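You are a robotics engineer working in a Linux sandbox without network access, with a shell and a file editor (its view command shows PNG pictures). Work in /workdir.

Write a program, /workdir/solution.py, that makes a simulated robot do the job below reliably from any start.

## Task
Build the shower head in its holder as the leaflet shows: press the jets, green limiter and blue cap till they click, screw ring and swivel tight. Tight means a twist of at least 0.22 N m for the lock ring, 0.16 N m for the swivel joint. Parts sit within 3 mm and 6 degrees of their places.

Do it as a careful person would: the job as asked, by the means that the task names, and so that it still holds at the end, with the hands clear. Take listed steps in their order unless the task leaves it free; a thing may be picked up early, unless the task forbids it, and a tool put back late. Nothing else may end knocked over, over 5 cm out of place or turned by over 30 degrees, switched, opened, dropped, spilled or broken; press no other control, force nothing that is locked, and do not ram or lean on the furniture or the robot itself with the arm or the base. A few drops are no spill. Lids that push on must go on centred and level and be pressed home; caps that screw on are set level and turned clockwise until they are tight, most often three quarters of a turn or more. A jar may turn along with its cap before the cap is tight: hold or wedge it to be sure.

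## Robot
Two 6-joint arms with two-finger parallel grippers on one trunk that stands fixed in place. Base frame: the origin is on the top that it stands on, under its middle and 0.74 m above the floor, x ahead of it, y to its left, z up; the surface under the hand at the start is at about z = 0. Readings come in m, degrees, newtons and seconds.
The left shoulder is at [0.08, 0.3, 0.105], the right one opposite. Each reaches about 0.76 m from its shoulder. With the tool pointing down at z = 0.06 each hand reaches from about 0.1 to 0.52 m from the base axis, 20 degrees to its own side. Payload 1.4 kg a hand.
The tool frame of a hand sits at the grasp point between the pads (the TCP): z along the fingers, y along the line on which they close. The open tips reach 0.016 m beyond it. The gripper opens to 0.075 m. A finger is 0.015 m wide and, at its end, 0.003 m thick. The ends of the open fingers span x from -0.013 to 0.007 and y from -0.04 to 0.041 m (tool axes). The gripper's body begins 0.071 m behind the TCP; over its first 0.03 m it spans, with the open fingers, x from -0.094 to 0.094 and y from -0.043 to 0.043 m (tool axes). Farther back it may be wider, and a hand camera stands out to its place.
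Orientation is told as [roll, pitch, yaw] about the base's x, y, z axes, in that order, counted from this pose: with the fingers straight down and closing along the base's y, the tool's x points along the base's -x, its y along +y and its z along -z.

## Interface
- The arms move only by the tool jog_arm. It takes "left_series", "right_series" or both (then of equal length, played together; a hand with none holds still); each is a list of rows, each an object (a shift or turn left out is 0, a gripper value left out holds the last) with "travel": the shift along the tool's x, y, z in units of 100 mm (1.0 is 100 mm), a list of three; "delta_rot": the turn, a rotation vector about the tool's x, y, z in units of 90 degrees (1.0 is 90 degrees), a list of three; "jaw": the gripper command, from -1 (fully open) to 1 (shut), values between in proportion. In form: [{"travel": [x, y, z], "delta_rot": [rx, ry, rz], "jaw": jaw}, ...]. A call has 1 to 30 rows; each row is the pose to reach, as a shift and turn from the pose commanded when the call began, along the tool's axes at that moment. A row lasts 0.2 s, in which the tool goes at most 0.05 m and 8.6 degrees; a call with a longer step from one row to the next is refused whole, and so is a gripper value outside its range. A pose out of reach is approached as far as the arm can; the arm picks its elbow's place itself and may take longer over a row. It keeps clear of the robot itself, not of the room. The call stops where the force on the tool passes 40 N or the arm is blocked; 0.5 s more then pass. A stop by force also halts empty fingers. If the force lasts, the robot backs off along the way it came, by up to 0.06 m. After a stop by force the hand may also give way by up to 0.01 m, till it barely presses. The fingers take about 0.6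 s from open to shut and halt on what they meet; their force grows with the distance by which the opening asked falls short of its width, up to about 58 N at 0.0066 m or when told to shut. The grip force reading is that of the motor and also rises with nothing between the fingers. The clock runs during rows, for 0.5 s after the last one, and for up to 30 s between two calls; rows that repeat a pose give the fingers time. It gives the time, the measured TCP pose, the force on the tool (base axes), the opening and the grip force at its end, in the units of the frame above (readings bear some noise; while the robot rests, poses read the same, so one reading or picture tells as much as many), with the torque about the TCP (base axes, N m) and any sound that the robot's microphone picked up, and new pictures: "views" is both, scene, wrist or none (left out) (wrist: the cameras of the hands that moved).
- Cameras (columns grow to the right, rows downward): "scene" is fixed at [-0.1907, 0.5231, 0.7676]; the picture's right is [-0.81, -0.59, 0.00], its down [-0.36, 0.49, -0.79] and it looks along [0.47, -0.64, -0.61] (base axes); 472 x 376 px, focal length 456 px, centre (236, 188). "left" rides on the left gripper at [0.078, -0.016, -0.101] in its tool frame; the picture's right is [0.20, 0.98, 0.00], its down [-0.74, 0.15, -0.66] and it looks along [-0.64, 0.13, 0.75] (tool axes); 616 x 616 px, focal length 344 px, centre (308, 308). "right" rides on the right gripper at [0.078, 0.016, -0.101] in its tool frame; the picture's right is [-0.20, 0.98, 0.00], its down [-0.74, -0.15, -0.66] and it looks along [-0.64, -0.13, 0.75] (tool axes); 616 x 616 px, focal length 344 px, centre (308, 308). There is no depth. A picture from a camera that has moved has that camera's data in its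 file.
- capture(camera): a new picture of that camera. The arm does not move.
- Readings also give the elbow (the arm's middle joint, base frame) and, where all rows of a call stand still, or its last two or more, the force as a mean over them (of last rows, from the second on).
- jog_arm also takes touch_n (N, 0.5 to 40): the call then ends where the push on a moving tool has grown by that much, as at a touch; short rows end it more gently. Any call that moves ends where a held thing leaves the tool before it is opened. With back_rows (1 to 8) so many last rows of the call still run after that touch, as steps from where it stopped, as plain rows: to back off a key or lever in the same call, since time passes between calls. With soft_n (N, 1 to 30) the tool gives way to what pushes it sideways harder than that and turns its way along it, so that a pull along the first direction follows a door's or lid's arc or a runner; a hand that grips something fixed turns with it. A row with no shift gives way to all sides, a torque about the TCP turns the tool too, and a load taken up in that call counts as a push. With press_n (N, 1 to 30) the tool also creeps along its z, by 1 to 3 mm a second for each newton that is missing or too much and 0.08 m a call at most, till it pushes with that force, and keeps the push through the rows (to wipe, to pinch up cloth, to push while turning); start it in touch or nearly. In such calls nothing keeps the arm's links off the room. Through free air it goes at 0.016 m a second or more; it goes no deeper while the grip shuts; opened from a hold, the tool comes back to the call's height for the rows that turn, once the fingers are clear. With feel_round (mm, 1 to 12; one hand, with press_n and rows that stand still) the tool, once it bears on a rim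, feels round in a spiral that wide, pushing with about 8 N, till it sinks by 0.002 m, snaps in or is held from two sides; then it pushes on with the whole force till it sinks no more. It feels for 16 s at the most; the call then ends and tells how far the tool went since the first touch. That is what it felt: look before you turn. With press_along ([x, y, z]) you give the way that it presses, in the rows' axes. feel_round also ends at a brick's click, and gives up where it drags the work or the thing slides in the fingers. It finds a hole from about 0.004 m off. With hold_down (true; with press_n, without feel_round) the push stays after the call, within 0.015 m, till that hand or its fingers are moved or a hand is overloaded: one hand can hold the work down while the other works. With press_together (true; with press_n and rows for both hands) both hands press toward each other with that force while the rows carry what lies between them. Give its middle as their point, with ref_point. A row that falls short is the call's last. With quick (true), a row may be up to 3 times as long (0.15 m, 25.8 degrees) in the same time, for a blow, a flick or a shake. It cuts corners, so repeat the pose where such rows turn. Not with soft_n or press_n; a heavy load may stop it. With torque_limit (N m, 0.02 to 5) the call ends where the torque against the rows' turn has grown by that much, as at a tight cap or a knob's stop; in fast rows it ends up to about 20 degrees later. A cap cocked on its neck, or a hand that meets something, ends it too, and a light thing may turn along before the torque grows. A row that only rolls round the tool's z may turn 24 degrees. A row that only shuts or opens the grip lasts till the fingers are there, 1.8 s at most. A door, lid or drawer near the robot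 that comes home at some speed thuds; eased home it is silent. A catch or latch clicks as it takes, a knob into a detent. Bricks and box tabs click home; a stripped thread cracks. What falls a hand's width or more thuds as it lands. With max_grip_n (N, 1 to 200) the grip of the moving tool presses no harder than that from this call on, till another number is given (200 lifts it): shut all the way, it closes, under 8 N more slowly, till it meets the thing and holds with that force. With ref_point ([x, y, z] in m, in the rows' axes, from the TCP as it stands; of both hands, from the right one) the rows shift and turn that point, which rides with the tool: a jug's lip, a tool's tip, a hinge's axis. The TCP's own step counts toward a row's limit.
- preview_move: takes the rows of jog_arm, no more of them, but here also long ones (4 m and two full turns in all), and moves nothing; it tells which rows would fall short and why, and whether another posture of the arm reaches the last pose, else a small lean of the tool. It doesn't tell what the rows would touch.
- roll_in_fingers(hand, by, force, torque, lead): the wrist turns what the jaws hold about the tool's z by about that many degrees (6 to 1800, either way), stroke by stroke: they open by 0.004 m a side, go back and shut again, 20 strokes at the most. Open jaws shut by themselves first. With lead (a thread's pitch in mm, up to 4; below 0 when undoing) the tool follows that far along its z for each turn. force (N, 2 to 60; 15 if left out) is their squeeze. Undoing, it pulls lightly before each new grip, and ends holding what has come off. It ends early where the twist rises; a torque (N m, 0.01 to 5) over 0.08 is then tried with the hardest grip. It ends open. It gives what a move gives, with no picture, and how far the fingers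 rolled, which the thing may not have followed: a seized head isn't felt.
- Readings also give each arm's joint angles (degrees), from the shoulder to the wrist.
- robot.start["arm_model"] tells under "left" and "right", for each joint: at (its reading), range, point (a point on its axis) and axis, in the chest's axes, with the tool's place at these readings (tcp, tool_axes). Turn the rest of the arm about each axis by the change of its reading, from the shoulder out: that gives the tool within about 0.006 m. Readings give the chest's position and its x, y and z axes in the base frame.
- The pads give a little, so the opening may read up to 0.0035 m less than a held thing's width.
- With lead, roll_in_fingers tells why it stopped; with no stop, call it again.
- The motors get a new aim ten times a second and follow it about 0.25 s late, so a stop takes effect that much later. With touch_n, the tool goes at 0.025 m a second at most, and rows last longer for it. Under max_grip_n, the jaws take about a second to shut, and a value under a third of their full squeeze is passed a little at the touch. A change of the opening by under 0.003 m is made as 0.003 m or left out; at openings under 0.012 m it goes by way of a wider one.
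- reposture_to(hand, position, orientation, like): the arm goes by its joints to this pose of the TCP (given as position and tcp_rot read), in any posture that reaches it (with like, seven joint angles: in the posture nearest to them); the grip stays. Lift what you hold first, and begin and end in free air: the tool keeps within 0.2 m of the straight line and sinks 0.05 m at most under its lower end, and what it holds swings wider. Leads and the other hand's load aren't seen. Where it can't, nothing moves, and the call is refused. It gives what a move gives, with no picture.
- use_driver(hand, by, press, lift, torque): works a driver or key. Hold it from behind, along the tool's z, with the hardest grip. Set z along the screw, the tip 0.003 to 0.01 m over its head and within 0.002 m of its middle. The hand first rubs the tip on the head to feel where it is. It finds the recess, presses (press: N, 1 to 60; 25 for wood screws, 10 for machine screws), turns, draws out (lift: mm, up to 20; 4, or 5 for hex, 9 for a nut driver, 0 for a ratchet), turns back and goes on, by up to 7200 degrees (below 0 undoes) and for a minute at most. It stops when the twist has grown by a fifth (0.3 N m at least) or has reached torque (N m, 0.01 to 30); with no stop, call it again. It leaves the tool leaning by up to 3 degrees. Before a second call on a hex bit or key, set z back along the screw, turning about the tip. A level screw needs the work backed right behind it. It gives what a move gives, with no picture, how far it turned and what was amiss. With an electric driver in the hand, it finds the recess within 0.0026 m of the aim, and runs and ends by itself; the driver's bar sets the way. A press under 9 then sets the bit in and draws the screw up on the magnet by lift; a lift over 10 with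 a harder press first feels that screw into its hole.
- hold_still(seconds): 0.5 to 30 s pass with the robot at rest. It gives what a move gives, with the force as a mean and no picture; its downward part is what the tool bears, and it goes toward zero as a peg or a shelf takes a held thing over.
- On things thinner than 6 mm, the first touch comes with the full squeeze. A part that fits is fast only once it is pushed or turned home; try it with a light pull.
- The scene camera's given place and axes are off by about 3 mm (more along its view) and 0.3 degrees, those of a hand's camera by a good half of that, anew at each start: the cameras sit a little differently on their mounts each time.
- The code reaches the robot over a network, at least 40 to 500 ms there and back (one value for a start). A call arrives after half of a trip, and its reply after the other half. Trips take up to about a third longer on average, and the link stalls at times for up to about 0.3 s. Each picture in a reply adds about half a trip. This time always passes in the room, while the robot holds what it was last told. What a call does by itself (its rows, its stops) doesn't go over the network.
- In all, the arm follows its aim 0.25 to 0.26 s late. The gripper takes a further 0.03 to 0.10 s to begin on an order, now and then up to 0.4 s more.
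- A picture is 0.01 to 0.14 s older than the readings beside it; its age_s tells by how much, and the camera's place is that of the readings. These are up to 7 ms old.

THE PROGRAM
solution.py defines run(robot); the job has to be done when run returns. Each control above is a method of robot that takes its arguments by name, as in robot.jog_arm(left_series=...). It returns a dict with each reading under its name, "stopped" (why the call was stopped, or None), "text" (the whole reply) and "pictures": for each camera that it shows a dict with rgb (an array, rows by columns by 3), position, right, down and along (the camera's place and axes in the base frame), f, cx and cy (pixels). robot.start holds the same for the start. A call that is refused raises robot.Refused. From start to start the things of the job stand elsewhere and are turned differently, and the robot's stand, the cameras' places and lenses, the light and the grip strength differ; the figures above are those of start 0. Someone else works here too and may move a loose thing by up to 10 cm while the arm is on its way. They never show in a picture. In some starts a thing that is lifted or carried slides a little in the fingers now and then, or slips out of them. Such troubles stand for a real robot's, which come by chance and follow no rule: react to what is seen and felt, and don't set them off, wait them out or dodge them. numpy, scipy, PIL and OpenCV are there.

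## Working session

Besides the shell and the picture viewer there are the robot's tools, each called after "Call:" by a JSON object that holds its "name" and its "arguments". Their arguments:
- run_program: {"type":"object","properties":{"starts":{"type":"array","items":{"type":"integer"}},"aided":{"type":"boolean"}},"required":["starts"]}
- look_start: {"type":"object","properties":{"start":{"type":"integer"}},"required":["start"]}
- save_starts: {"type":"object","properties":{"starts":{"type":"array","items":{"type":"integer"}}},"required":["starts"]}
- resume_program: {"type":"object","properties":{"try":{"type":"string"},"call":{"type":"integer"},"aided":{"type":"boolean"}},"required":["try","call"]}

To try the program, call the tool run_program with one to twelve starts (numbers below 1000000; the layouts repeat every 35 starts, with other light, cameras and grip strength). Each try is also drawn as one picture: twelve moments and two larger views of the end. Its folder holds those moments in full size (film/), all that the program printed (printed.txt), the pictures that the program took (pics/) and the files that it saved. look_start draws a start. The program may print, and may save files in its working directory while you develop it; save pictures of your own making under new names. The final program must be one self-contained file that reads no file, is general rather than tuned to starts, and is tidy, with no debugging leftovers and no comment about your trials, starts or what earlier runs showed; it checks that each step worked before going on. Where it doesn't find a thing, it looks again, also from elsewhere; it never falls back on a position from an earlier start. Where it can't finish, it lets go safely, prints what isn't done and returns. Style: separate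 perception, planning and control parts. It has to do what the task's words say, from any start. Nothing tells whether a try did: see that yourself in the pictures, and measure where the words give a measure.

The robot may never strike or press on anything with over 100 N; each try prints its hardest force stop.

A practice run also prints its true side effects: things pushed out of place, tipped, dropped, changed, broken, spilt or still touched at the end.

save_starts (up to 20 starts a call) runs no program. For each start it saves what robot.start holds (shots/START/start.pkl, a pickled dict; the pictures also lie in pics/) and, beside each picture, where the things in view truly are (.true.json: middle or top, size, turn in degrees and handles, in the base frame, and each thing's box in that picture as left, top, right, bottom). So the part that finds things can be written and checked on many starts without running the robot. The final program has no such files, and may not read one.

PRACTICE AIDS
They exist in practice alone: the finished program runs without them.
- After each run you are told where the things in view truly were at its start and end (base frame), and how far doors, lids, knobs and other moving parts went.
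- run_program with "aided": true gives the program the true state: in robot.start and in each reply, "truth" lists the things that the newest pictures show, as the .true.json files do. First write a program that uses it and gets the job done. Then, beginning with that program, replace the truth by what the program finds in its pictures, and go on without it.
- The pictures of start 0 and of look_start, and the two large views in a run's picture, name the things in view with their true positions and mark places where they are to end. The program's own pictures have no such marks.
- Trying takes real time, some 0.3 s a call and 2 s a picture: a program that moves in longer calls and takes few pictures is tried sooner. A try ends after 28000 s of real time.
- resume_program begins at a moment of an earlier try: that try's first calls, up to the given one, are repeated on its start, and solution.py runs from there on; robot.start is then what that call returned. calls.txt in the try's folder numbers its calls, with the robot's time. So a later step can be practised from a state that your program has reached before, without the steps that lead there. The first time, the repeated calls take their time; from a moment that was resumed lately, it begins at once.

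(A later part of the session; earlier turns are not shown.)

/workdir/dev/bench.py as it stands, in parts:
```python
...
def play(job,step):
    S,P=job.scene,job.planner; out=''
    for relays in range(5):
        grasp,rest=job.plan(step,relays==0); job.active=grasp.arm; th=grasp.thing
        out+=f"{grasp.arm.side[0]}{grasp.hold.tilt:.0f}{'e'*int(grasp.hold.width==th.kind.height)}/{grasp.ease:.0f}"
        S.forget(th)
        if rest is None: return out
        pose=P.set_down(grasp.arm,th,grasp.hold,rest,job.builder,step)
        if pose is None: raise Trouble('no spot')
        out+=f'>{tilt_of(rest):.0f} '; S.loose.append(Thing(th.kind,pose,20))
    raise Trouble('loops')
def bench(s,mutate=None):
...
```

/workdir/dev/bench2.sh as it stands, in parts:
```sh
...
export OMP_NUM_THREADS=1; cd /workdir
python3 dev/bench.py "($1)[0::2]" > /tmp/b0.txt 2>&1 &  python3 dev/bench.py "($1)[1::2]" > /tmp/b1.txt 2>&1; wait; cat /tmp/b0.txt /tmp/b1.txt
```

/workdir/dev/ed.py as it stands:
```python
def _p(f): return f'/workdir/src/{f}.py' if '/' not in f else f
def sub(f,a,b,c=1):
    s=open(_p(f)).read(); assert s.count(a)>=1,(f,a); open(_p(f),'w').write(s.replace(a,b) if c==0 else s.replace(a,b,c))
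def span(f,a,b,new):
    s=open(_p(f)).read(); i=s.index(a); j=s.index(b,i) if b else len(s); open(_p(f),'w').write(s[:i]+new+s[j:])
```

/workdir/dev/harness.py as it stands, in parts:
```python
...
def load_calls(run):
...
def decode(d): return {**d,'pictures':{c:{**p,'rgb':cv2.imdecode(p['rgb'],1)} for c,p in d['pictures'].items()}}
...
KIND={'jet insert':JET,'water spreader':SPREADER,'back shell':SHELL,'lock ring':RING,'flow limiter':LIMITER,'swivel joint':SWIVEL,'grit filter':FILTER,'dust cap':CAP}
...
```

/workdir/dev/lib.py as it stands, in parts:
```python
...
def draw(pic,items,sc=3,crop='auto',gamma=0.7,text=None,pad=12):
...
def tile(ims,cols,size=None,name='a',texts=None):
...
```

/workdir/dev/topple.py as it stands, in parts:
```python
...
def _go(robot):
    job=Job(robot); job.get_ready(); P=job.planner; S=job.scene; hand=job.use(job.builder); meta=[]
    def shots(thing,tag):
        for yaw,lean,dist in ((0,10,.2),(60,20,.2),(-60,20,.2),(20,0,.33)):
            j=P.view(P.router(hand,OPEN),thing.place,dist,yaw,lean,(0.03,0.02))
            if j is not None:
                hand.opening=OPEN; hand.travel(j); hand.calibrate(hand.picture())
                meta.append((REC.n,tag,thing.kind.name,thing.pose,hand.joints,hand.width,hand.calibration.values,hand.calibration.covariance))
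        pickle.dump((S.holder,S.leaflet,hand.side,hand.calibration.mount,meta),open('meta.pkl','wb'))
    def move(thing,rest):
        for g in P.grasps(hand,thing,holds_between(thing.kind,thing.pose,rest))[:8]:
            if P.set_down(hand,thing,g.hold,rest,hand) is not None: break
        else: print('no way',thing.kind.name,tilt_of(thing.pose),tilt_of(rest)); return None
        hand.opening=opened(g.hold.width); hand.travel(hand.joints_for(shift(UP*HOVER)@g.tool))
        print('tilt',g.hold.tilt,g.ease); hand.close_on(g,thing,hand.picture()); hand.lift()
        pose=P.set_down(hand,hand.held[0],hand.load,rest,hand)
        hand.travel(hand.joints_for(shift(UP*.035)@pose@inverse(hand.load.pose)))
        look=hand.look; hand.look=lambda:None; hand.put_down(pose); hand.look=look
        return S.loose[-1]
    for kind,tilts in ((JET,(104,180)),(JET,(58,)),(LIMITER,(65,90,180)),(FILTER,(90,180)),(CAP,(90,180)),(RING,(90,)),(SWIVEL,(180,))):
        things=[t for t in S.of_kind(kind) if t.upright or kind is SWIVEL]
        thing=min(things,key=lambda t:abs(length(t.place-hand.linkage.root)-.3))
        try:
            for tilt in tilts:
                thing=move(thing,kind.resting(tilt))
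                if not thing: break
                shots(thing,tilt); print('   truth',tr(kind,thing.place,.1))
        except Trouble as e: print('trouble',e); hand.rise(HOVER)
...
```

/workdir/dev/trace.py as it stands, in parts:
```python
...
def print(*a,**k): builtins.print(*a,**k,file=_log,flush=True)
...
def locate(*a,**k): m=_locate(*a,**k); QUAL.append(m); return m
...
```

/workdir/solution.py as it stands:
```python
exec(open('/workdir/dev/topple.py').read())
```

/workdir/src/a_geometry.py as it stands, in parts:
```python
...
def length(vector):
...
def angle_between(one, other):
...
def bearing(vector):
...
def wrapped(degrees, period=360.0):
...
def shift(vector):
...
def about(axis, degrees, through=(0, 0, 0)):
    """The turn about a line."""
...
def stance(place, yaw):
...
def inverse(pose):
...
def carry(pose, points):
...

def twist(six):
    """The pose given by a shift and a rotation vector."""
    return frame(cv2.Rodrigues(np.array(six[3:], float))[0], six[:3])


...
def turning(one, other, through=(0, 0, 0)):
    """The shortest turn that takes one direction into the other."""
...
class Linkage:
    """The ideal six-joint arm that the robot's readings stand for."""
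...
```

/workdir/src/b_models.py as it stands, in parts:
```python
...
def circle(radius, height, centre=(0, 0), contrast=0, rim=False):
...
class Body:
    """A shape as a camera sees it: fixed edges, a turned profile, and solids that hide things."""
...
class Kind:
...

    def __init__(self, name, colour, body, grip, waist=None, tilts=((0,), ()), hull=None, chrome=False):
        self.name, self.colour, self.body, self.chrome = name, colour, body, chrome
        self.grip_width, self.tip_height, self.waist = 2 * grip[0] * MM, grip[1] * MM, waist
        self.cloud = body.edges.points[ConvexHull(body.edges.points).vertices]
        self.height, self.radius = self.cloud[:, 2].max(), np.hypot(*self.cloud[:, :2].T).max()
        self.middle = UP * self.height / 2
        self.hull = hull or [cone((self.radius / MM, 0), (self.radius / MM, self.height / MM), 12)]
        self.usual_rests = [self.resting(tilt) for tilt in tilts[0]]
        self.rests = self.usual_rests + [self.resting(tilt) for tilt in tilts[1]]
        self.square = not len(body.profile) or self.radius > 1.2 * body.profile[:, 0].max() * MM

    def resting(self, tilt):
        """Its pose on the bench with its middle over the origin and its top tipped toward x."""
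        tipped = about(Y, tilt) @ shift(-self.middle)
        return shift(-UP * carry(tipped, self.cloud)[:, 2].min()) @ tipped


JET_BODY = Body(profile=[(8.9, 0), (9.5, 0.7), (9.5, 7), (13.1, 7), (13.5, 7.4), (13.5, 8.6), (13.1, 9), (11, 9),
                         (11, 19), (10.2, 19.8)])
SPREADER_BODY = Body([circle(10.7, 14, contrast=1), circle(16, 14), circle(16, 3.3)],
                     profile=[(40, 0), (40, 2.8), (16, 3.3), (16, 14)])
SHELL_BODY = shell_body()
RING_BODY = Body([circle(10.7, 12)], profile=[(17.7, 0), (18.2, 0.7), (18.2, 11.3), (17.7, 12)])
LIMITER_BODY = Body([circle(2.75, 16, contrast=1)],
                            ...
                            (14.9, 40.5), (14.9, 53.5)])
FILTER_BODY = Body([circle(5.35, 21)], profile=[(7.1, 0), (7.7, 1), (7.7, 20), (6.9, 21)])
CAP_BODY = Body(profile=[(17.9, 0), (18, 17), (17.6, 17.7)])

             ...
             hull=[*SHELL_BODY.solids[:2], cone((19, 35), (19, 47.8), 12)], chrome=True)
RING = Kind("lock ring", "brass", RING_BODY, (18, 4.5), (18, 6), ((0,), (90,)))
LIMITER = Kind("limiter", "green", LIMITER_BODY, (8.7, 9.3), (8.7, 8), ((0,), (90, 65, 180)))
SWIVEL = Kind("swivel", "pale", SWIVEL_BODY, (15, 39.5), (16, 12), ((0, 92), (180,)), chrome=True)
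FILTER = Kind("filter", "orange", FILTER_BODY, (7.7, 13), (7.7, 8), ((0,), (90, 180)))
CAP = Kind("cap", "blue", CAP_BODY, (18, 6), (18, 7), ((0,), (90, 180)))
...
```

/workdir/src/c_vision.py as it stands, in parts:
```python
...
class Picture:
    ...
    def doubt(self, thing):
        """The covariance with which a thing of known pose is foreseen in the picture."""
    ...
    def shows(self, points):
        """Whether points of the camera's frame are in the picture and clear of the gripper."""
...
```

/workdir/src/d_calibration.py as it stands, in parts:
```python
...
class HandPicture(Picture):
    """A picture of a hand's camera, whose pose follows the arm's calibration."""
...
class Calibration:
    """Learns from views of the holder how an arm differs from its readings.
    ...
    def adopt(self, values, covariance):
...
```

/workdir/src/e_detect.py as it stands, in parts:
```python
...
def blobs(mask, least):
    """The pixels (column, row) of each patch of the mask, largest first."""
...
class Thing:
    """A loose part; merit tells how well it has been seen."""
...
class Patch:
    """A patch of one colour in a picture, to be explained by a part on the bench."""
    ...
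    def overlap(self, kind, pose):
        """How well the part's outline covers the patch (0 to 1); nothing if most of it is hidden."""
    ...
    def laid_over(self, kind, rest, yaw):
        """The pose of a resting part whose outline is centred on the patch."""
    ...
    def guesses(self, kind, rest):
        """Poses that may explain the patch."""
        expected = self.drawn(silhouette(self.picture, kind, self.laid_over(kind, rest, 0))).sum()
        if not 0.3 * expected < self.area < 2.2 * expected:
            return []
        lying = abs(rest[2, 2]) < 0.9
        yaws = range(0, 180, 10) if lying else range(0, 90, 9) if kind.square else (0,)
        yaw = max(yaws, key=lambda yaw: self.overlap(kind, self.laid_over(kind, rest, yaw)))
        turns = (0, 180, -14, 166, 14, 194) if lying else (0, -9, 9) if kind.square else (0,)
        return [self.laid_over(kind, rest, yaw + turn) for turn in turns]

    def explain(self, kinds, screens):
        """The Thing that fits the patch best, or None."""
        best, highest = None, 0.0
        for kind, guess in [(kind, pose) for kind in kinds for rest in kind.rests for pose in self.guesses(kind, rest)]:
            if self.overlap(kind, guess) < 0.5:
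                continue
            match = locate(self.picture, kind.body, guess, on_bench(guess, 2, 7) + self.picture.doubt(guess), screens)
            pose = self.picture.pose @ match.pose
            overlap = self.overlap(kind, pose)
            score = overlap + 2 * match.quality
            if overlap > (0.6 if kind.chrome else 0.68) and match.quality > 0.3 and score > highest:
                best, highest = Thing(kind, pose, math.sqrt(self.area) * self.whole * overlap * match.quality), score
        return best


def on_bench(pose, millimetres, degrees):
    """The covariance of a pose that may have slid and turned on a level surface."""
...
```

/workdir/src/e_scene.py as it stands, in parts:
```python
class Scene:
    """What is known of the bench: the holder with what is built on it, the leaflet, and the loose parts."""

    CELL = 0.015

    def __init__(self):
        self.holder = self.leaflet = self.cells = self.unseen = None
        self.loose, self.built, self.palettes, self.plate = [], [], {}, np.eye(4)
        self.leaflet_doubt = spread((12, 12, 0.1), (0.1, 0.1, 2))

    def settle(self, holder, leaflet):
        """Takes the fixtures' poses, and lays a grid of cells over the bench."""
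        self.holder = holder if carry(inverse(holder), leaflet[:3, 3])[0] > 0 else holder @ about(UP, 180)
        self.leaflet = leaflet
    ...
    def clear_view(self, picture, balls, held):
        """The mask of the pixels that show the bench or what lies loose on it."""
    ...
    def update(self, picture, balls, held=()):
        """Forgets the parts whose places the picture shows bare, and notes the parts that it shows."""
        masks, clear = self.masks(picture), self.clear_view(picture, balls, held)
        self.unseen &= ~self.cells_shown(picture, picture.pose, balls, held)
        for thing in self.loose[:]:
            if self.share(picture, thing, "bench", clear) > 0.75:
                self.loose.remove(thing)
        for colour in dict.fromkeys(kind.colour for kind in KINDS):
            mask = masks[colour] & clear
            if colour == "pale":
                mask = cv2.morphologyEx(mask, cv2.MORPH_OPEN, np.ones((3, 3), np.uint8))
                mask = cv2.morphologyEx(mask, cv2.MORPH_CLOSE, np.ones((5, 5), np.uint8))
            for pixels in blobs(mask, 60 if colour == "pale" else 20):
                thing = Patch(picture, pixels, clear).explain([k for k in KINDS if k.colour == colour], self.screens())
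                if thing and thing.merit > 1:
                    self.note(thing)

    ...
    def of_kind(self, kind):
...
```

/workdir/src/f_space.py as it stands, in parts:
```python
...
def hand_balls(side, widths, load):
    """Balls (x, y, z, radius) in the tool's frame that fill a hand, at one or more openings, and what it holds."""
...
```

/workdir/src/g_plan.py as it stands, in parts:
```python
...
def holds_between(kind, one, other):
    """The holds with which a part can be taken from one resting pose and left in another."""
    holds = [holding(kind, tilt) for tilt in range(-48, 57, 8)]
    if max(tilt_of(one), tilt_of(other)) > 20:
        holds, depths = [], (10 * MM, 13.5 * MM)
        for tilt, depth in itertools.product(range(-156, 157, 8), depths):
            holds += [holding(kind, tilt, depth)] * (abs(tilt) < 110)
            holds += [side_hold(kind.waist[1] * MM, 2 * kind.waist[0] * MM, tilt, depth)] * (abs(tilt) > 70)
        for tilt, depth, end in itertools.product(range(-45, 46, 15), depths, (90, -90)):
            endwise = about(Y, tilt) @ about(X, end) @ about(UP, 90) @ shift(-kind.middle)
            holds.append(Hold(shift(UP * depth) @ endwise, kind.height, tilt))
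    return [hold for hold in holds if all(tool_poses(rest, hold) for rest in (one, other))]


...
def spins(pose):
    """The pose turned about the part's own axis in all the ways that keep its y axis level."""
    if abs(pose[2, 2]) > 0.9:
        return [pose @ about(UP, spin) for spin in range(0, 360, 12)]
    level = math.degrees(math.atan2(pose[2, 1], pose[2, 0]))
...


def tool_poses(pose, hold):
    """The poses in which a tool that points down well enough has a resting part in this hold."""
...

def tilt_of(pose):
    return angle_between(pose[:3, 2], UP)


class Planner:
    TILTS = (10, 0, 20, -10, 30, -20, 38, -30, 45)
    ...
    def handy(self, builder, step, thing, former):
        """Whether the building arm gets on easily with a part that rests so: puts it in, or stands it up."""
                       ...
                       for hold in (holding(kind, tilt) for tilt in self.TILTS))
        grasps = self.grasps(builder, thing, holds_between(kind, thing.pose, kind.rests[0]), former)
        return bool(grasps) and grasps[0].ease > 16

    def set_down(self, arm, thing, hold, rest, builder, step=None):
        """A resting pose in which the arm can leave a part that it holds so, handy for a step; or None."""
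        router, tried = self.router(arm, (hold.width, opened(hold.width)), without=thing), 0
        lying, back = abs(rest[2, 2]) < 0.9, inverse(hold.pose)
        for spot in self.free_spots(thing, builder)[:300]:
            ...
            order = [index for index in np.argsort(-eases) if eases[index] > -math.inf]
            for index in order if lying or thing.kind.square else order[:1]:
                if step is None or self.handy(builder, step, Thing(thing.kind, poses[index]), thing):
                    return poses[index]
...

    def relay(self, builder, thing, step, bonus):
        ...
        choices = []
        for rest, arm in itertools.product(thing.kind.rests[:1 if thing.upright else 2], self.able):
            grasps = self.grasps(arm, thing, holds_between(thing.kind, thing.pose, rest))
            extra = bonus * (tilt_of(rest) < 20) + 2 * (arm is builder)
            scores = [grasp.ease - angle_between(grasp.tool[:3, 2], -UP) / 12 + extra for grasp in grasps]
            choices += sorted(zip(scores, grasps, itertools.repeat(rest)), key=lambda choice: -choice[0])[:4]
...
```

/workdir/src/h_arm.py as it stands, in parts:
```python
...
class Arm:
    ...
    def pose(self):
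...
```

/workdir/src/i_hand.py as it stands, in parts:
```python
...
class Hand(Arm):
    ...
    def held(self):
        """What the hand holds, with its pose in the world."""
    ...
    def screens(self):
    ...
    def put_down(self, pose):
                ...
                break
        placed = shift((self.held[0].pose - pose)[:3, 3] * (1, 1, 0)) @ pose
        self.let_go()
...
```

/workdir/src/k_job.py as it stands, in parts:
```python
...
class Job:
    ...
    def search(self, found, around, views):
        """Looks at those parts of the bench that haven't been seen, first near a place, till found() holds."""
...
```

```bash
cd /workdir; export OMP_NUM_THREADS=1; cat > /tmp/e.py <<'E'
exec(open('/workdir/dev/ed.py').read())
sub('g_plan','''def tilt_of(pose):
    return angle_between(pose[:3, 2], UP)


''','')
sub('a_geometry','''def twist(six):''','''def tilt_of(pose):
    return angle_between(pose[:3, 2], UP)


def twist(six):''')
sub('b_models','''        self.square = not''','''        self.releases = [self.resting(tilt_of(rest) + lean) for rest in self.rests[:2] for lean in (0, 16)]
        self.square = not''')
sub('b_models','''        return shift(-UP * carry(tipped, self.cloud)[:, 2].min()) @ tipped
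''','''        return shift(-UP * carry(tipped, self.cloud)[:, 2].min()) @ tipped

    def settled(self, pose):
        """The pose that it takes, upright or on its side, when it is released in this one."""
        rest, middle = min(self.rests[:2], key=lambda rest: abs(tilt_of(rest) - tilt_of(pose))), carry(pose, self.middle)
        axis = carry(about(UP, bearing(pose[:, 2])), rest[:3, 2])
        return shift(UP * (carry(rest, self.middle) - middle)[2]) @ turning(pose[:3, 2], axis, middle) @ pose
''')
sub('g_plan','range(-156, 157, 8)','range(-156, 157, 6)')
sub('g_plan','''    if abs(pose[2, 2]) > 0.9:
        return [pose @ about(UP, spin)''','''    if abs(pose[2, 2]) > 0.99:
        return [pose @ about(UP, spin)''')
sub('g_plan','lying, back = abs(rest[2, 2]) < 0.9,','lying, back = abs(rest[2, 2]) < 0.99,')
sub('g_plan','''            for index in order if lying or thing.kind.square else order[:1]:
                if step is None or self.handy(builder, step, Thing(thing.kind, poses[index]), thing):''','''            for index in order if tilt_of(rest) > 20 or kind.square else order[:1]:
                if step is None or self.handy(builder, step, Thing(kind, kind.settled(poses[index])), thing):''')
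sub('g_plan','lying, back = abs(rest[2, 2]) < 0.99,','kind, lying, back = thing.kind, abs(rest[2, 2]) < 0.99,')
sub('g_plan','''        for rest, arm in itertools.product(thing.kind.rests[:1 if thing.upright else 2], self.able):
            grasps = self.grasps(arm, thing, holds_between(thing.kind, thing.pose, rest))
            extra = bonus * (tilt_of(rest) < 20) + 2 * (arm is builder)
''','''        for rest, arm in itertools.product(thing.kind.releases[:1 if thing.upright else None], self.able):
            grasps = self.grasps(arm, thing, holds_between(thing.kind, thing.pose, rest))
            lean = tilt_of(rest) - tilt_of(thing.kind.settled(rest))
            extra = bonus * (tilt_of(rest) < 20) + 2 * (arm is builder) - lean / 4
''')
sub('g_plan','holds_between(kind, thing.pose, kind.rests[0]), former)','holds_between(kind, thing.pose, kind.releases[1]), former)')
sub('g_plan','''    return [hold for hold in holds if all(tool_poses(rest, hold) for rest in (one, other))]
''','''    return [hold for hold in holds if clears_bench(one, hold) and clears_bench(other, hold)]


def clears_bench(pose, hold):
    balls = hand_balls("right", hold.width, None)
    return any((carry(tool, balls[:, :3])[:, 2] - balls[:, 3]).min() > 1.6 * MM for tool in tool_poses(pose, hold)[:2])
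''')
sub('i_hand','placed = shift((self.held[0].pose - pose)[:3, 3] * (1, 1, 0)) @ pose','placed = kind.settled(self.held[0].pose)')
sub('dev/bench.py','S.loose.append(Thing(th.kind,pose,20))','S.loose.append(Thing(th.kind,th.kind.settled(pose),20))')
sub('dev/topple.py','''((JET,(104,180)),(JET,(58,)),(LIMITER,(65,90,180)),(FILTER,(90,180)),(CAP,(90,180)),(RING,(90,)),(SWIVEL,(180,))):
''','''((JET,(58,104,166)),(LIMITER,(65,90,168)),(FILTER,(80,168)),(CAP,(80,166)),(RING,(80,)),(SWIVEL,(172,))):
        job.search(lambda:S.of_kind(kind),None,14); job.use(hand)
''')
sub('dev/topple.py','''        return S.loose[-1]''','''        t=S.loose[-1]; r=min(t.kind.rests,key=lambda r:abs(tilt_of(r)-tilt_of(rest))); t.pose=stance(t.place*(1,1,0),bearing(pose[:,2]))@r
        return t''')
E
python3 /tmp/e.py
```

```text
(no output)
```

Call:
{"name": "run_program", "arguments": {"starts": [18,21], "aided": true}}

```text
start 18: the program ran to its end; ended at 153 s after 62 calls; force stops 0; side effects: sh jet1 is still touched; picture: runs/036_start18/film.png
truly, at the start (base frame, m): water spreader middle [0.291, 0.082, 0.007], turned -106.0 degrees; back shell middle [0.327, -0.649, 0.024], turned -5.0 degrees; grit filter middle [0.252, -0.099, 0.011], turned -1.0 degrees; jet insert middle [0.472, -0.317, 0.01], turned 177.0 degrees; jet insert middle [0.34, -0.027, 0.01], turned 34.0 degrees; jet insert middle [0.432, -0.168, 0.01], turned -76.0 degrees; jet insert middle [0.411, -0.001, 0.01], turned 146.0 degrees; lock ring middle [0.234, -0.419, 0.006], turned -162.0 degrees; flow limiter middle [0.179, -0.552, 0.008], turned -127.0 degrees; swivel joint middle [0.154, -0.356, 0.016], turned -60.0 degrees; dust cap middle [0.236, -0.169, 0.009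], turned 133.0 degrees; shower face plate middle [0.36, -0.308, 0.053], turned -90.0 degrees; leaflet middle [0.615, -0.281, 0.133], turned -92.0 degrees
truly, at the end (base frame, m): water spreader middle [0.291, 0.082, 0.007], turned -106.0 degrees; back shell middle [0.327, -0.649, 0.024], turned -5.0 degrees; grit filter middle [0.252, -0.099, 0.011], turned -1.0 degrees; jet insert middle [0.472, -0.317, 0.01], turned 177.0 degrees; jet insert middle [0.189, -0.027, 0.061], turned 130.0 degrees; jet insert middle [0.432, -0.168, 0.01], turned -76.0 degrees; jet insert middle [0.411, -0.001, 0.01], turned 146.0 degrees; lock ring middle [0.234, -0.419, 0.006], turned -162.0 degrees; flow limiter middle [0.179, -0.552, 0.008], turned -127.0 degrees; swivel joint middle [0.154, -0.356, 0.016], turned -60.0 degrees; dust cap middle [0.236, -0.169, 0.009], turned 133.0 degrees; shower face plate middle [0.36, -0.308, 0.053], turned -90.0 degrees

start 21: the program ran to its end; ended at 179 s after 70 calls; force stops 0; side effects: none; picture: runs/036_start21/film.png
truly, at the start (base frame, m): water spreader middle [0.443, 0.031, 0.007], turned 99.0 degrees; back shell middle [0.316, -0.639, 0.024], turned 87.0 degrees; grit filter middle [0.266, 0.013, 0.011], turned 127.0 degrees; jet insert middle [0.199, -0.062, 0.01], turned 35.0 degrees; jet insert middle [0.23, -0.165, 0.01], turned -108.0 degrees; jet insert middle [0.185, -0.349, 0.01], turned 158.0 degrees; jet insert middle [0.172, 0.066, 0.01], turned -114.0 degrees; lock ring middle [0.273, -0.485, 0.006], turned -152.0 degrees; flow limiter middle [0.44, -0.38, 0.008], turned 94.0 degrees; swivel joint middle [0.45, -0.229, 0.016], turned 85.0 degrees; dust cap middle [0.313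, -0.151, 0.009], turned 136.0 degrees; shower face plate middle [0.31, -0.308, 0.053], turned -90.0 degrees; leaflet middle [0.596, -0.297, 0.133], turned -89.0 degrees
truly, at the end (base frame, m): water spreader middle [0.443, 0.031, 0.007], turned 99.0 degrees; back shell middle [0.316, -0.639, 0.024], turned 87.0 degrees; grit filter middle [0.266, 0.013, 0.011], turned 127.0 degrees; jet insert middle [0.166, -0.053, 0.01], turned -147.0 degrees; jet insert middle [0.23, -0.165, 0.01], turned -108.0 degrees; jet insert middle [0.185, -0.349, 0.01], turned 158.0 degrees; jet insert middle [0.172, 0.066, 0.01], turned -114.0 degrees; lock ring middle [0.273, -0.485, 0.006], turned -152.0 degrees; flow limiter middle [0.44, -0.38, 0.008], turned 94.0 degrees; swivel joint middle [0.45, -0.229, 0.016], turned 85.0 degrees; dust cap middle [0.313, -0.151, 0.009], turned 136.0 degrees; shower face plate middle [0.31, -0.308, 0.053], turned -90.0 degrees
```

```bash
cd /workdir; for d in runs/036*; do grep -v "load\|close_on" $d/log.txt | cut -c1-150 | tail -n +5; done
```

```text
tilt 42 26.360487298624236
#35 put_down (-178 293 8) now jet(-171 289 13)10/104 T(-171 299 13)/59
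   truth T(-171 299 13)/59
tilt 60 23.758322772826098
#51 put_down (-179 293 15) now jet(-170 289 13)10/104 T(-171 294 13)/104
   truth T(-171 294 13)/104
tilt -114 23.106279174258603
Traceback (most recent call last):
  File "<string>", line 84, in run
  File "<string>", line 29, in _go
  File "<string>", line 19, in move
ValueError: matmul: Input operand 1 does not have enough dimensions (has 0, gufunc core with signature (n?,k),(k,m?)->(n?,m?) requires 1)

cpu 35
tilt 48 27.492353254231737
#33 put_down (-144 253 8) now jet(-141 262 13)10/104 T(-150 253 13)/58
   truth T(-150 253 13)/58
tilt 102 26.78552895771793
#50 put_down (-145 252 15) now jet(-141 259 13)10/104 T(-150 249 13)/103
   truth T(-150 249 13)/103
tilt 144 26.846048572903733
#66 put_down (-142 260 22) now jet(-140 260 13)10/104 T(-149 251 10)/180
   truth T(-149 251 10)/180
Traceback (most recent call last):
  File "<string>", line 84, in run
  File "<string>", line 26, in _go
ValueError: min() iterable argument is empty

cpu 28
```

```bash
cd /workdir; export OMP_NUM_THREADS=1; cat > /tmp/e.py <<'E'
exec(open('/workdir/dev/ed.py').read())
sub('e_detect','''    def explain(self, kinds, screens):
        """The Thing that fits the patch best, or None."""
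        best, highest = None, 0.0
        for kind, guess in [(kind, pose) for kind in kinds for rest in kind.rests for pose in self.guesses(kind, rest)]:''','''    def explain(self, choices, screens):
        """The Thing that fits the patch best, of some kinds in some rests, or None."""
        best, highest = None, 0.0
        for kind, guess in [(kind, pose) for kind, rest in choices for pose in self.guesses(kind, rest)]:''')
sub('e_scene','''            for pixels in blobs(mask, 60 if colour == "pale" else 20):
                thing = Patch(picture, pixels, clear).explain([k for k in KINDS if k.colour == colour], self.screens())''','''            choices = [(kind, rest) for kind in KINDS if kind.colour == colour
                       for rest in (kind.rests if kind in self.upset else kind.usual_rests)]
            for pixels in blobs(mask, 60 if colour == "pale" else 20):
                thing = Patch(picture, pixels, clear).explain(choices, self.screens())''')
sub('e_scene','''        self.loose, self.built, self.palettes, self.plate = [], [], {}, np.eye(4)
''','''        self.loose, self.built, self.upset, self.palettes, self.plate = [], [], set(), {}, np.eye(4)
''')
sub('e_scene','''and the loose parts."""
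''','''and the loose parts.

    upset holds the kinds of which a part may have fallen over.
    """
''')
sub('dev/topple.py','''        pose=P.set_down(hand,hand.held[0],hand.load,rest,hand)
''','''        pose=P.set_down(hand,hand.held[0],hand.load,rest,hand)
        if pose is None: print('slid'); pose=P.set_down(hand,hand.held[0],g.hold,rest,hand)
''')
sub('dev/topple.py','''        try:
            for tilt''','''        try:
            print(kind.name)
            for tilt''')
E
python3 /tmp/e.py
```

```text
(no output)
```

Call:
{"name": "run_program", "arguments": {"starts": [18,21], "aided": true}}

```text
start 18: the program ran to its end; ended at 515 s after 219 calls; force stops 0; side effects: none; picture: runs/037_start18/film.png
truly, at the start (base frame, m): water spreader middle [0.291, 0.082, 0.007], turned -106.0 degrees; back shell middle [0.327, -0.649, 0.024], turned -5.0 degrees; grit filter middle [0.252, -0.099, 0.011], turned -1.0 degrees; jet insert middle [0.472, -0.317, 0.01], turned 177.0 degrees; jet insert middle [0.34, -0.027, 0.01], turned 34.0 degrees; jet insert middle [0.432, -0.168, 0.01], turned -76.0 degrees; jet insert middle [0.411, -0.001, 0.01], turned 146.0 degrees; lock ring middle [0.234, -0.419, 0.006], turned -162.0 degrees; flow limiter middle [0.179, -0.552, 0.008], turned -127.0 degrees; swivel joint middle [0.154, -0.356, 0.016], turned -60.0 degrees; dust cap middle [0.236, -0.169, 0.009], turned 133.0 degrees; shower face plate middle [0.36, -0.308, 0.053], turned -90.0 degrees; leaflet middle [0.615, -0.281, 0.133], turned -92.0 degrees
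truly, at the end (base frame, m):

start 21: the program ran to its end; ended at 535 s after 215 calls; force stops 0; side effects: none; picture: runs/037_start21/film.png
truly, at the start (base frame, m): water spreader middle [0.443, 0.031, 0.007], turned 99.0 degrees; back shell middle [0.316, -0.639, 0.024], turned 87.0 degrees; grit filter middle [0.266, 0.013, 0.011], turned 127.0 degrees; jet insert middle [0.199, -0.062, 0.01], turned 35.0 degrees; jet insert middle [0.23, -0.165, 0.01], turned -108.0 degrees; jet insert middle [0.185, -0.349, 0.01], turned 158.0 degrees; jet insert middle [0.172, 0.066, 0.01], turned -114.0 degrees; lock ring middle [0.273, -0.485, 0.006], turned -152.0 degrees; flow limiter middle [0.44, -0.38, 0.008], turned 94.0 degrees; swivel joint middle [0.45, -0.229, 0.016], turned 85.0 degrees; dust cap middle [0.313, -0.151, 0.009], turned 136.0 degrees; shower face plate middle [0.31, -0.308, 0.053], turned -90.0 degrees; leaflet middle [0.596, -0.297, 0.133], turned -89.0 degrees
truly, at the end (base frame, m):
```

```bash
cd /workdir; for d in runs/037*; do grep -v "load\|close_on" $d/log.txt | cut -c1-150 | tail -n +5; done
```

```text
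jet
tilt 42 26.38183817046978
#33 put_down (-178 293 8) now jet(-170 290 13)10/104 T(-172 298 13)/59
   truth T(-172 298 13)/59
tilt 60 23.740889534882275
#49 put_down (-179 293 15) now jet(-170 290 13)10/104 T(-171 299 13)/104
   truth T(-171 299 13)/104
tilt -114 23.12037954248576
slid
#66 put_down (-169 292 22) now jet(-168 294 13)10/104 T(-170 301 10)/180
   truth T(-170 301 10)/180
limiter
tilt 48 27.25046311810866
#84 put_down (-166 -244 5) now lim(-172 -251 9)10/90 T(-161 -240 9)/66
   truth T(-161 -240 9)/66
tilt 60 24.853763533039064
#101 put_down (-164 -245 9) now lim(-172 -250 9)10/90 T(-159 -244 9)/90
   truth T(-159 -244 9)/90
tilt -120 19.946691330357105
#119 put_down (-169 -251 17) now lim(-171 -251 9)10/90 T(-164 -237 8)/180
   truth T(-164 -237 8)/180
filter
tilt 48 27.33628984849936
#137 put_down (-88 237 7) now fil(-82 231 8)10/90 T(-83 244 8)/90
   truth T(-83 244 8)/90
tilt -120 18.66264819056109
#154 put_down (-78 231 22) now fil(-80 230 8)10/90 
   truth 
cap
tilt 36 25.34513399090193
#172 put_down (-281 -280 18) now cap(-290 -280 18)10/90 
   truth 
tilt -114 22.86284692731474
#196 put_down (-290 -282 21) now cap(-291 -282 18)10/90 
   truth 
lock ring
tilt 36 24.621774360249596
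#215 put_down (-74 -190 18) now loc(-79 -190 18)10/90 
   truth 
swivel
no way swivel 91.90632586058275 172.0
cpu 43
jet
tilt 48 27.50100476445624
#32 put_down (-144 253 8) now jet(-142 261 13)10/104 T(-150 251 13)/58
   truth T(-150 251 13)/58
tilt 102 26.782498687007717
#47 put_down (-145 252 15) now jet(-140 261 13)10/104 T(-149 250 13)/103
   truth T(-149 250 13)/103
tilt 144 26.825681560707206
#63 put_down (-142 260 22) now jet(-140 260 13)10/104 T(-146 252 10)/180
   truth T(-146 252 10)/180
limiter
tilt 42 25.598311043288472
#79 put_down (-135 -275 5) now lim(-141 -280 9)10/90 T(-135 -281 9)/66
   truth T(-135 -281 9)/66
tilt 66 24.251002528852045
#96 put_down (-134 -275 9) now lim(-141 -280 9)10/90 T(-131 -287 9)/90
   truth T(-131 -287 9)/90
tilt -120 19.692417002725733
#113 put_down (-139 -281 17) now lim(-141 -281 9)10/90 T(-138 -279 8)/180
   truth T(-138 -279 8)/180
filter
tilt 48 26.665887760930474
#129 put_down (-45 221 7) now fil(-51 229 8)10/90 T(-59 220 8)/90
   truth T(-59 220 8)/90
tilt 126 18.93319946780179
#145 put_down (-49 228 22) now fil(-51 229 8)10/90 T(-59 230 11)/180
   truth T(-59 230 11)/180
cap
tilt 48 26.883038204581197
#161 put_down (6 177 18) now cap(10 170 18)10/90 T(1 163 18)/90
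   truth T(1 163 18)/90
tilt -114 22.864444245485934
#177 put_down (12 171 21) now cap(12 170 18)10/90 
   truth 
lock ring
tilt 36 26.48248442717235
#194 put_down (-14 -190 18) now loc(-20 -192 18)10/90 
   truth 
swivel
tilt 120 21.446834712150054
#211 put_down (-256 -310 55) now swi(-260 -309 16)10/92 
   truth 
cpu 37
```

```bash
cd /workdir; export OMP_NUM_THREADS=1; cat > dev/rests.py <<'E'
exec(open('/workdir/dev/harness.py').read())
def rest_data(run):
    H,L,side,mount,meta=pickle.load(open(glob.glob(f'/workdir/runs/{run}*')[0]+'/meta.pkl','rb')); C=load_calls(run); out=[]
    for n,tag,name,pose,q,w,val,cov in meta:
        cal=Calibration(Linkage(side),mount); cal.adopt(val,cov); cal.views=[0]*5
        p=HandPicture(decode(C[n][2])['pictures'][side],cal,q,w); p.kind=[k for k in KINDS if k.name==name][0]; p.guess=pose; p.tag=tag; p.n=n; p.truth=C[n][2].get('truth'); out.append(p)
    return H,L,out
E
cat > /tmp/t.py <<'E'
exec(open('/workdir/dev/rests.py').read())
H,L,P=rest_data('037_start21'); ims=[]
print([(p.n,len(p.truth or [])) for p in P])
for i,p in enumerate(P):
    if i%4==3: continue
    u=p.pixels(carry(inverse(p.pose),carry(p.guess,p.kind.middle))); r=42 if p.kind.radius<.015 else 65
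    ims.append(draw(p,[],sc=170/2/r,crop=(u[0]-r,u[1]-r,u[0]+r,u[1]+r),text=f'{p.kind.name[:3]}{p.tag}'))
tile(ims,9)
E
python3 /tmp/t.py
```

```text
[(33, 12), (34, 12), (35, 12), (36, 12), (48, 12), (49, 12), (50, 12), (51, 12), (64, 12), (65, 12), (66, 12), (67, 12), (80, 12), (81, 12), (82, 12), (83, 12), (97, 12), (98, 12), (99, 12), (100, 12), (114, 12), (115, 12), (116, 12), (117, 12), (130, 13), (131, 13), (132, 13), (133, 13), (146, 13), (147, 13), (148, 13), (149, 13), (162, 13), (163, 13), (164, 13), (165, 13), (178, 0), (179, 0), (180, 0), (181, 0), (195, 0), (196, 0), (197, 0), (198, 0), (212, 0), (213, 0), (214, 0), (215, 0)]
```

View /workdir/tmp/a.png

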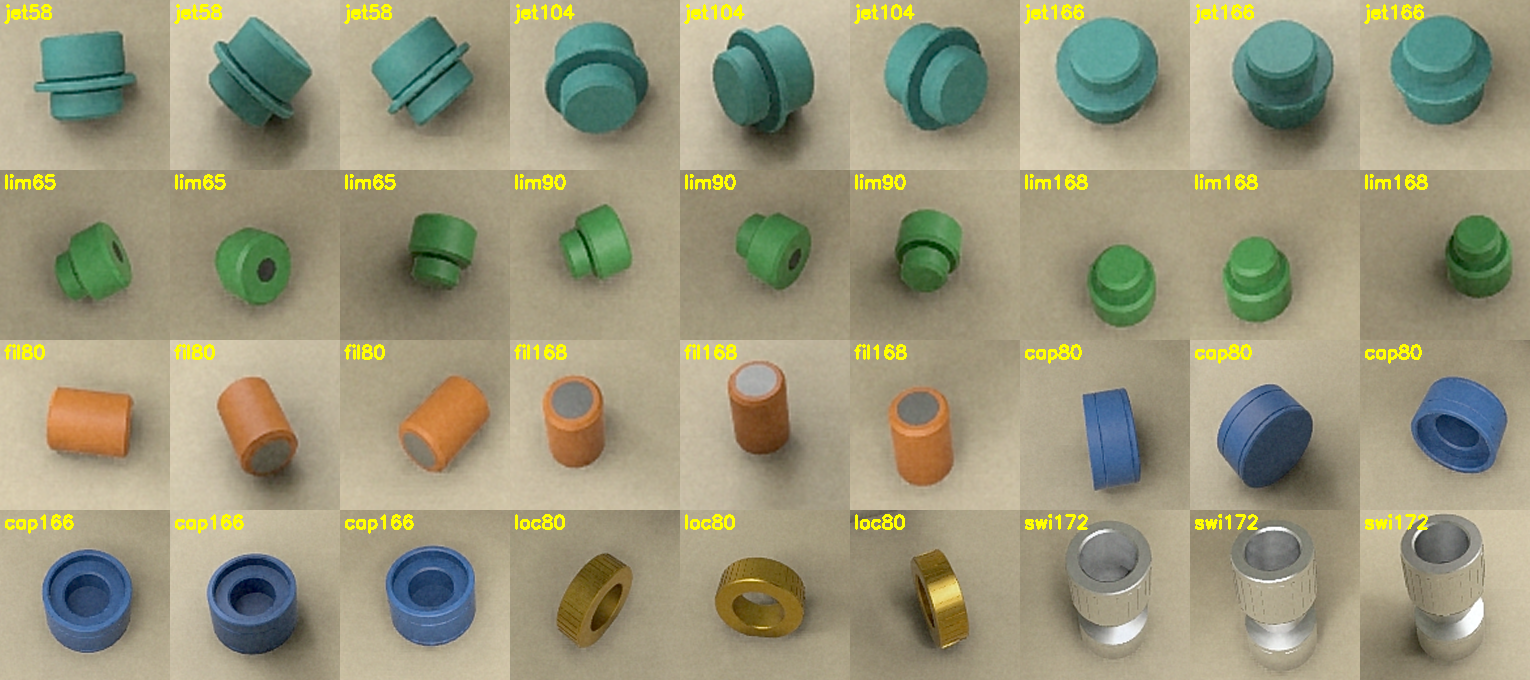

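```bash
cd /workdir; export OMP_NUM_THREADS=1; cat > /tmp/e.py <<'E'
exec(open('/workdir/dev/ed.py').read())
sub('b_models','Body([circle(10.7, 12)],','Body([circle(10.7, 0), circle(10.7, 12)],\n                ')
sub('b_models','Body([circle(5.35, 21)], profile=[(7.1, 0), (7.7, 1), (7.7, 20), (6.9, 21)])','Body([circle(5.35, 0), circle(5.35, 21)], profile=[(7, 0), (7.7, 1), (7.7, 20), (7, 21)])')
sub('b_models','CAP_BODY = Body(profile','CAP_BODY = Body([circle(15.3, 0)], profile')
sub('b_models','(7.7, 8), ((0,), (90, 180)))','(7.7, 8), ((0,), (90,)), reversible=True)')
sub('b_models','(18, 6), ((0,), (90,)))','(18, 6), ((0,), (90,)), reversible=True)')
sub('b_models','''hull=None, chrome=False):
        self.name, self.colour, self.body, self.chrome = name, colour, body, chrome''','''hull=None, chrome=False,
                 reversible=False):
        self.name, self.colour, self.body, self.chrome, self.reversible = name, colour, body, chrome, reversible''')
span('e_detect','''        lying = abs(rest[2, 2]) < 0.9
        yaws = range(0, 180, 10)''','''    def explain''','''        yaws = range(0, 360, 12) if abs(rest[2, 2]) < 0.9 else range(0, 90, 9) if kind.square else (0,)
        poses = [self.laid_over(kind, rest, yaw) for yaw in yaws]
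        overlaps = np.array([self.overlap(kind, pose) for pose in poses])
        best = np.argsort(-overlaps)[:3 if kind.square else 8]
        return [poses[index] for index in best if overlaps[index] > max(0.5, overlaps.max() - 0.15)]

''')
sub('e_detect','''            if self.overlap(kind, guess) < 0.5:
                continue
''','')
E
python3 /tmp/e.py; cat > dev/rest_test.py <<'E'
exec(open('/workdir/dev/rests.py').read())
def table(S,p,kind,place):
    masks=S.masks(p); clear=S.clear_view(p,STAND_BALLS,()); u=p.pixels(carry(inverse(p.pose),place)); mask=masks[kind.colour]&clear
    if kind.colour=='pale': mask=cv2.morphologyEx(cv2.morphologyEx(mask,cv2.MORPH_OPEN,np.ones((3,3),np.uint8)),cv2.MORPH_CLOSE,np.ones((5,5),np.uint8))
    B=[b for b in blobs(mask,20) if length(b.mean(0)-u)<40]
    if not B: return None
    pa=Patch(p,B[0],clear); out={}
    for rest in kind.rests:
        R=[]
        for g in pa.guesses(kind,rest):
            m=locate(p,kind.body,g,on_bench(g,2,7)+p.doubt(g),S.screens()); R.append((pa.overlap(kind,p.pose@m.pose),m.quality,m.count,p.pose@m.pose))
        if R: out[round(tilt_of(rest))]=R
    return out
if __name__=='__main__':
  rows=[]
  for run in ('037_start21','037_start18'):
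    H,L,P=rest_data(run); S=Scene(); S.settle(H,L); t0=time.time()
    for p in P:
        true=min((round(tilt_of(r)) for r in p.kind.rests+[about(X,180)]),key=lambda t:abs(t-p.tag))
        if p.kind.reversible and true==180: true=0
        T=table(S,p,p.kind,carry(p.guess,p.kind.middle))
        if T: rows.append((p.kind.name,true,p.guess,T))
        for t in p.truth or []:
            k=KIND.get(t['name'])
            if k and k.waist and not t.get('tilt') and length(np.array(t['centre'])-p.pose[:3,3])<.33 and p.shows(carry(inverse(p.pose),np.array([t['centre']])))[0]:
                T=table(S,p,k,np.array(t['centre']))
                if T: rows.append((k.name,0,None,T))
    print(time.time()-t0)
  pickle.dump(rows,open('/tmp/rows.pkl','wb'))
E
python3 dev/rest_test.py; cat > /tmp/t.py <<'E'
exec(open('/workdir/dev/harness.py').read())
rows=pickle.load(open('/tmp/rows.pkl','rb')); from collections import Counter
for name,sc in (('plain',lambda o,q,c:o+2*q),('log',lambda o,q,c:o+2*q+.6*(q-.4)*math.log(c+1)),('4o',lambda o,q,c:4*o+2*q+.6*(q-.4)*math.log(c+1))):
    ok=Counter(); bad=[]
    for k,true,g,T in rows:
        s,t,r=max(((sc(*r[:3]),t,r) for t,R in T.items() for r in R),key=lambda x:x[0])
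        ye=0 if true in(0,180) else abs(wrapped(bearing(r[3][:,2])-bearing(g[:,2]),180 if k in('filter','lock ring') else 360))
        if t==true and ye<25: ok[k[:3],true]+=1
        else: bad.append(f'{k[:3]}{true}>{t}/{ye:.0f} o{r[0]:.2f} q{r[1]:.2f}/{r[2]} vs '+(' '.join(f'o{x[0]:.2f} q{x[1]:.2f}/{x[2]}' for x in [max(T[true],key=lambda r:sc(*r[:3]))]) if true in T else 'none'))
    print(name,sum(ok.values()),len(bad)); print('  ',*bad[:22],sep='\n   ')
print(dict(ok))
E
python3 /tmp/t.py
```

```text
22.607747554779053
25.26882576942444
plain 150 14
  
   jet0>58/0 o0.92 q0.74/75 vs o0.93 q0.66/80
   jet0>58/0 o0.94 q0.77/56 vs o0.94 q0.65/78
   cap90>90/180 o0.98 q0.98/79 vs o0.98 q0.98/79
   cap180>0/0 o0.97 q0.94/94 vs o0.97 q0.85/124
   cap180>0/0 o0.96 q0.95/93 vs o0.96 q0.82/126
   cap180>0/0 o0.98 q0.98/92 vs o0.97 q0.94/127
   cap180>0/0 o0.92 q0.91/93 vs o0.92 q0.88/128
   swi180>0/0 o0.52 q0.33/188 vs o0.54 q0.32/197
   jet58>104/36 o0.88 q0.90/89 vs o0.87 q0.81/84
   cap90>90/180 o0.96 q0.92/80 vs o0.96 q0.92/80
   cap180>0/0 o0.98 q0.93/95 vs o0.97 q0.81/125
   cap180>0/0 o0.98 q0.94/92 vs o0.98 q0.82/127
   cap180>0/0 o0.97 q0.90/92 vs o0.97 q0.79/126
   cap180>0/0 o0.97 q0.95/92 vs o0.97 q0.79/128
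log 150 14
  
   jet0>58/0 o0.92 q0.74/75 vs o0.93 q0.66/80
   jet0>58/0 o0.94 q0.76/74 vs o0.94 q0.65/78
   cap180>0/0 o0.97 q0.94/94 vs o0.97 q0.85/124
   cap180>0/0 o0.96 q0.95/93 vs o0.96 q0.82/126
   cap180>0/0 o0.98 q0.98/92 vs o0.97 q0.94/127
   cap180>0/0 o0.92 q0.91/93 vs o0.92 q0.88/128
   swi180>0/0 o0.55 q0.35/188 vs o0.57 q0.35/193
   swi180>0/0 o0.52 q0.33/188 vs o0.54 q0.32/197
   jet58>104/36 o0.88 q0.90/89 vs o0.87 q0.81/84
   cap90>90/180 o0.96 q0.92/80 vs o0.96 q0.92/80
   cap180>0/0 o0.98 q0.93/95 vs o0.97 q0.81/125
   cap180>0/0 o0.98 q0.94/92 vs o0.98 q0.82/127
   cap180>0/0 o0.97 q0.90/92 vs o0.97 q0.79/126
   cap180>0/0 o0.97 q0.95/92 vs o0.97 q0.79/128
4o 149 15
  
   jet0>58/0 o0.92 q0.74/75 vs o0.93 q0.66/80
   jet0>58/0 o0.94 q0.76/74 vs o0.94 q0.65/78
   cap180>0/0 o0.97 q0.94/94 vs o0.97 q0.85/124
   cap180>0/0 o0.96 q0.95/93 vs o0.96 q0.82/126
   cap180>0/0 o0.98 q0.98/92 vs o0.97 q0.94/127
   cap180>0/0 o0.92 q0.91/93 vs o0.92 q0.88/128
   swi180>0/0 o0.52 q0.33/188 vs o0.54 q0.32/197
   jet58>104/36 o0.88 q0.90/89 vs o0.87 q0.81/84
   cap0>90/0 o0.90 q0.41/34 vs o0.00 q0.96/49
   cap0>90/0 o0.83 q0.34/35 vs o0.00 q0.96/45
   cap90>90/180 o0.96 q0.92/80 vs o0.96 q0.92/80
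   cap180>0/0 o0.98 q0.93/95 vs o0.97 q0.81/125
   cap180>0/0 o0.98 q0.94/92 vs o0.98 q0.82/127
   cap180>0/0 o0.97 q0.90/92 vs o0.97 q0.79/126
   cap180>0/0 o0.97 q0.95/92 vs o0.97 q0.79/128
{('jet', 58): 7, ('fil', 0): 26, ('jet', 0): 24, ('cap', 0): 16, ('jet', 104): 8, ('jet', 180): 8, ('lim', 65): 8, ('loc', 0): 10, ('lim', 90): 8, ('lim', 180): 8, ('fil', 90): 8, ('cap', 90): 7, ('loc', 90): 8, ('swi', 180): 3}
```

```bash
cd /workdir; export OMP_NUM_THREADS=1; cat > /tmp/t.py <<'E'
exec(open('/workdir/dev/harness.py').read())
rows=pickle.load(open('/tmp/rows.pkl','rb')); from collections import Counter
for name,sc in (('agree',lambda o,q,c:o*c*(q-.25)),('agree2',lambda o,q,c:o*o*c*(q-.35)),('sqrt',lambda o,q,c:o*c**.7*(q-.1))):
    ok=Counter(); bad=[]
    for k,true,g,T in rows:
        s,t,r=max(((sc(*r[:3]),t,r) for t,R in T.items() for r in R),key=lambda x:x[0])
        ye=0 if true in(0,180) else abs(wrapped(bearing(r[3][:,2])-bearing(g[:,2]),180 if k in('filter','lock ring') else 360))
        if t==true and ye<25: ok[k[:3],true]+=1
        else: bad.append(f'{k[:3]}{true}>{t}/{ye:.0f} o{r[0]:.2f} q{r[1]:.2f}/{r[2]} vs '+(' '.join(f'o{x[0]:.2f} q{x[1]:.2f}/{x[2]}' for x in [max(T[true],key=lambda r:sc(*r[:3]))]) if true in T else 'none'))
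    print(name,sum(ok.values()),len(bad)); print('  ',*bad[:22],sep='\n   ')
exec(open('/workdir/dev/rests.py').read())
H,L,P=rest_data('037_start21')
for r in (14.5,15,15.3,15.6,16):
    B=Body([circle(r,0)],profile=CAP_BODY.profile); print(r,[round(locate(p,B,p.guess,on_bench(p.guess,6,7)+p.doubt(p.guess)).quality,2) for p in P if p.kind is CAP and p.tag>150])
E
python3 /tmp/t.py
```

```text
agree 146 18
  
   jet0>104/0 o0.94 q0.78/84 vs o0.97 q0.88/60
   jet0>58/0 o0.96 q0.76/63 vs o0.99 q0.77/56
   jet0>58/0 o0.92 q0.74/75 vs o0.93 q0.66/80
   jet0>104/0 o0.94 q0.74/84 vs o0.97 q0.91/60
   jet0>58/0 o0.94 q0.76/74 vs o0.94 q0.65/78
   jet0>104/0 o0.94 q0.85/84 vs o0.97 q0.94/62
   lim180>65/0 o0.88 q0.84/64 vs o0.94 q0.96/43
   cap0>180/0 o0.97 q0.71/128 vs o0.97 q0.98/78
   cap90>90/180 o0.95 q0.69/128 vs o0.95 q0.69/128
   cap90>90/179 o0.85 q0.87/113 vs o0.85 q0.87/113
   swi180>0/0 o0.55 q0.35/188 vs o0.57 q0.35/193
   swi180>92/0 o0.54 q0.32/227 vs o0.54 q0.32/197
   jet58>104/36 o0.88 q0.90/89 vs o0.87 q0.81/84
   cap0>90/0 o0.90 q0.41/34 vs o0.00 q0.96/49
   cap0>90/0 o0.83 q0.34/35 vs o0.00 q0.96/45
   cap0>180/0 o0.96 q0.66/88 vs o0.96 q0.95/47
   cap90>90/180 o0.98 q0.69/128 vs o0.98 q0.69/128
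   cap90>90/179 o0.91 q0.87/113 vs o0.91 q0.87/113
agree2 152 12
  
   jet0>104/0 o0.94 q0.78/84 vs o0.97 q0.88/60
   jet0>58/0 o0.96 q0.76/63 vs o0.99 q0.77/56
   jet0>58/0 o0.92 q0.74/75 vs o0.93 q0.66/80
   jet0>58/0 o0.94 q0.76/74 vs o0.94 q0.65/78
   jet0>104/0 o0.94 q0.85/84 vs o0.97 q0.94/62
   lim180>65/0 o0.88 q0.84/64 vs o0.94 q0.96/43
   cap90>90/179 o0.85 q0.87/113 vs o0.85 q0.87/113
   swi180>0/0 o0.55 q0.35/188 vs o0.57 q0.35/193
   swi180>0/0 o0.52 q0.33/188 vs o0.54 q0.32/197
   jet58>104/36 o0.88 q0.90/89 vs o0.87 q0.81/84
   cap0>90/0 o0.90 q0.41/34 vs o0.00 q0.96/49
   cap90>90/179 o0.91 q0.87/113 vs o0.91 q0.87/113
sqrt 150 14
  
   jet0>104/0 o0.94 q0.78/84 vs o0.97 q0.88/60
   jet0>58/0 o0.96 q0.76/63 vs o0.99 q0.77/56
   jet0>58/0 o0.92 q0.74/75 vs o0.93 q0.66/80
   jet0>58/0 o0.94 q0.76/74 vs o0.94 q0.65/78
   jet0>104/0 o0.94 q0.85/84 vs o0.97 q0.94/62
   lim180>65/0 o0.88 q0.84/64 vs o0.94 q0.96/43
   cap90>90/179 o0.85 q0.87/113 vs o0.85 q0.87/113
   swi180>92/0 o0.54 q0.32/227 vs o0.54 q0.32/197
   jet58>104/36 o0.88 q0.90/89 vs o0.87 q0.81/84
   cap0>90/0 o0.90 q0.41/34 vs o0.00 q0.96/49
   cap0>90/0 o0.83 q0.34/35 vs o0.00 q0.96/45
   cap0>180/0 o0.96 q0.66/88 vs o0.96 q0.95/47
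   cap90>90/180 o0.98 q0.69/128 vs o0.98 q0.69/128
   cap90>90/179 o0.91 q0.87/113 vs o0.91 q0.87/113
14.5 [0.7, 0.73, 0.78, 0.8]
15 [0.81, 0.79, 0.82, 0.85]
15.3 [0.84, 0.81, 0.95, 0.88]
15.6 [0.91, 0.89, 0.94, 0.88]
16 [0.76, 0.81, 0.83, 0.78]
```

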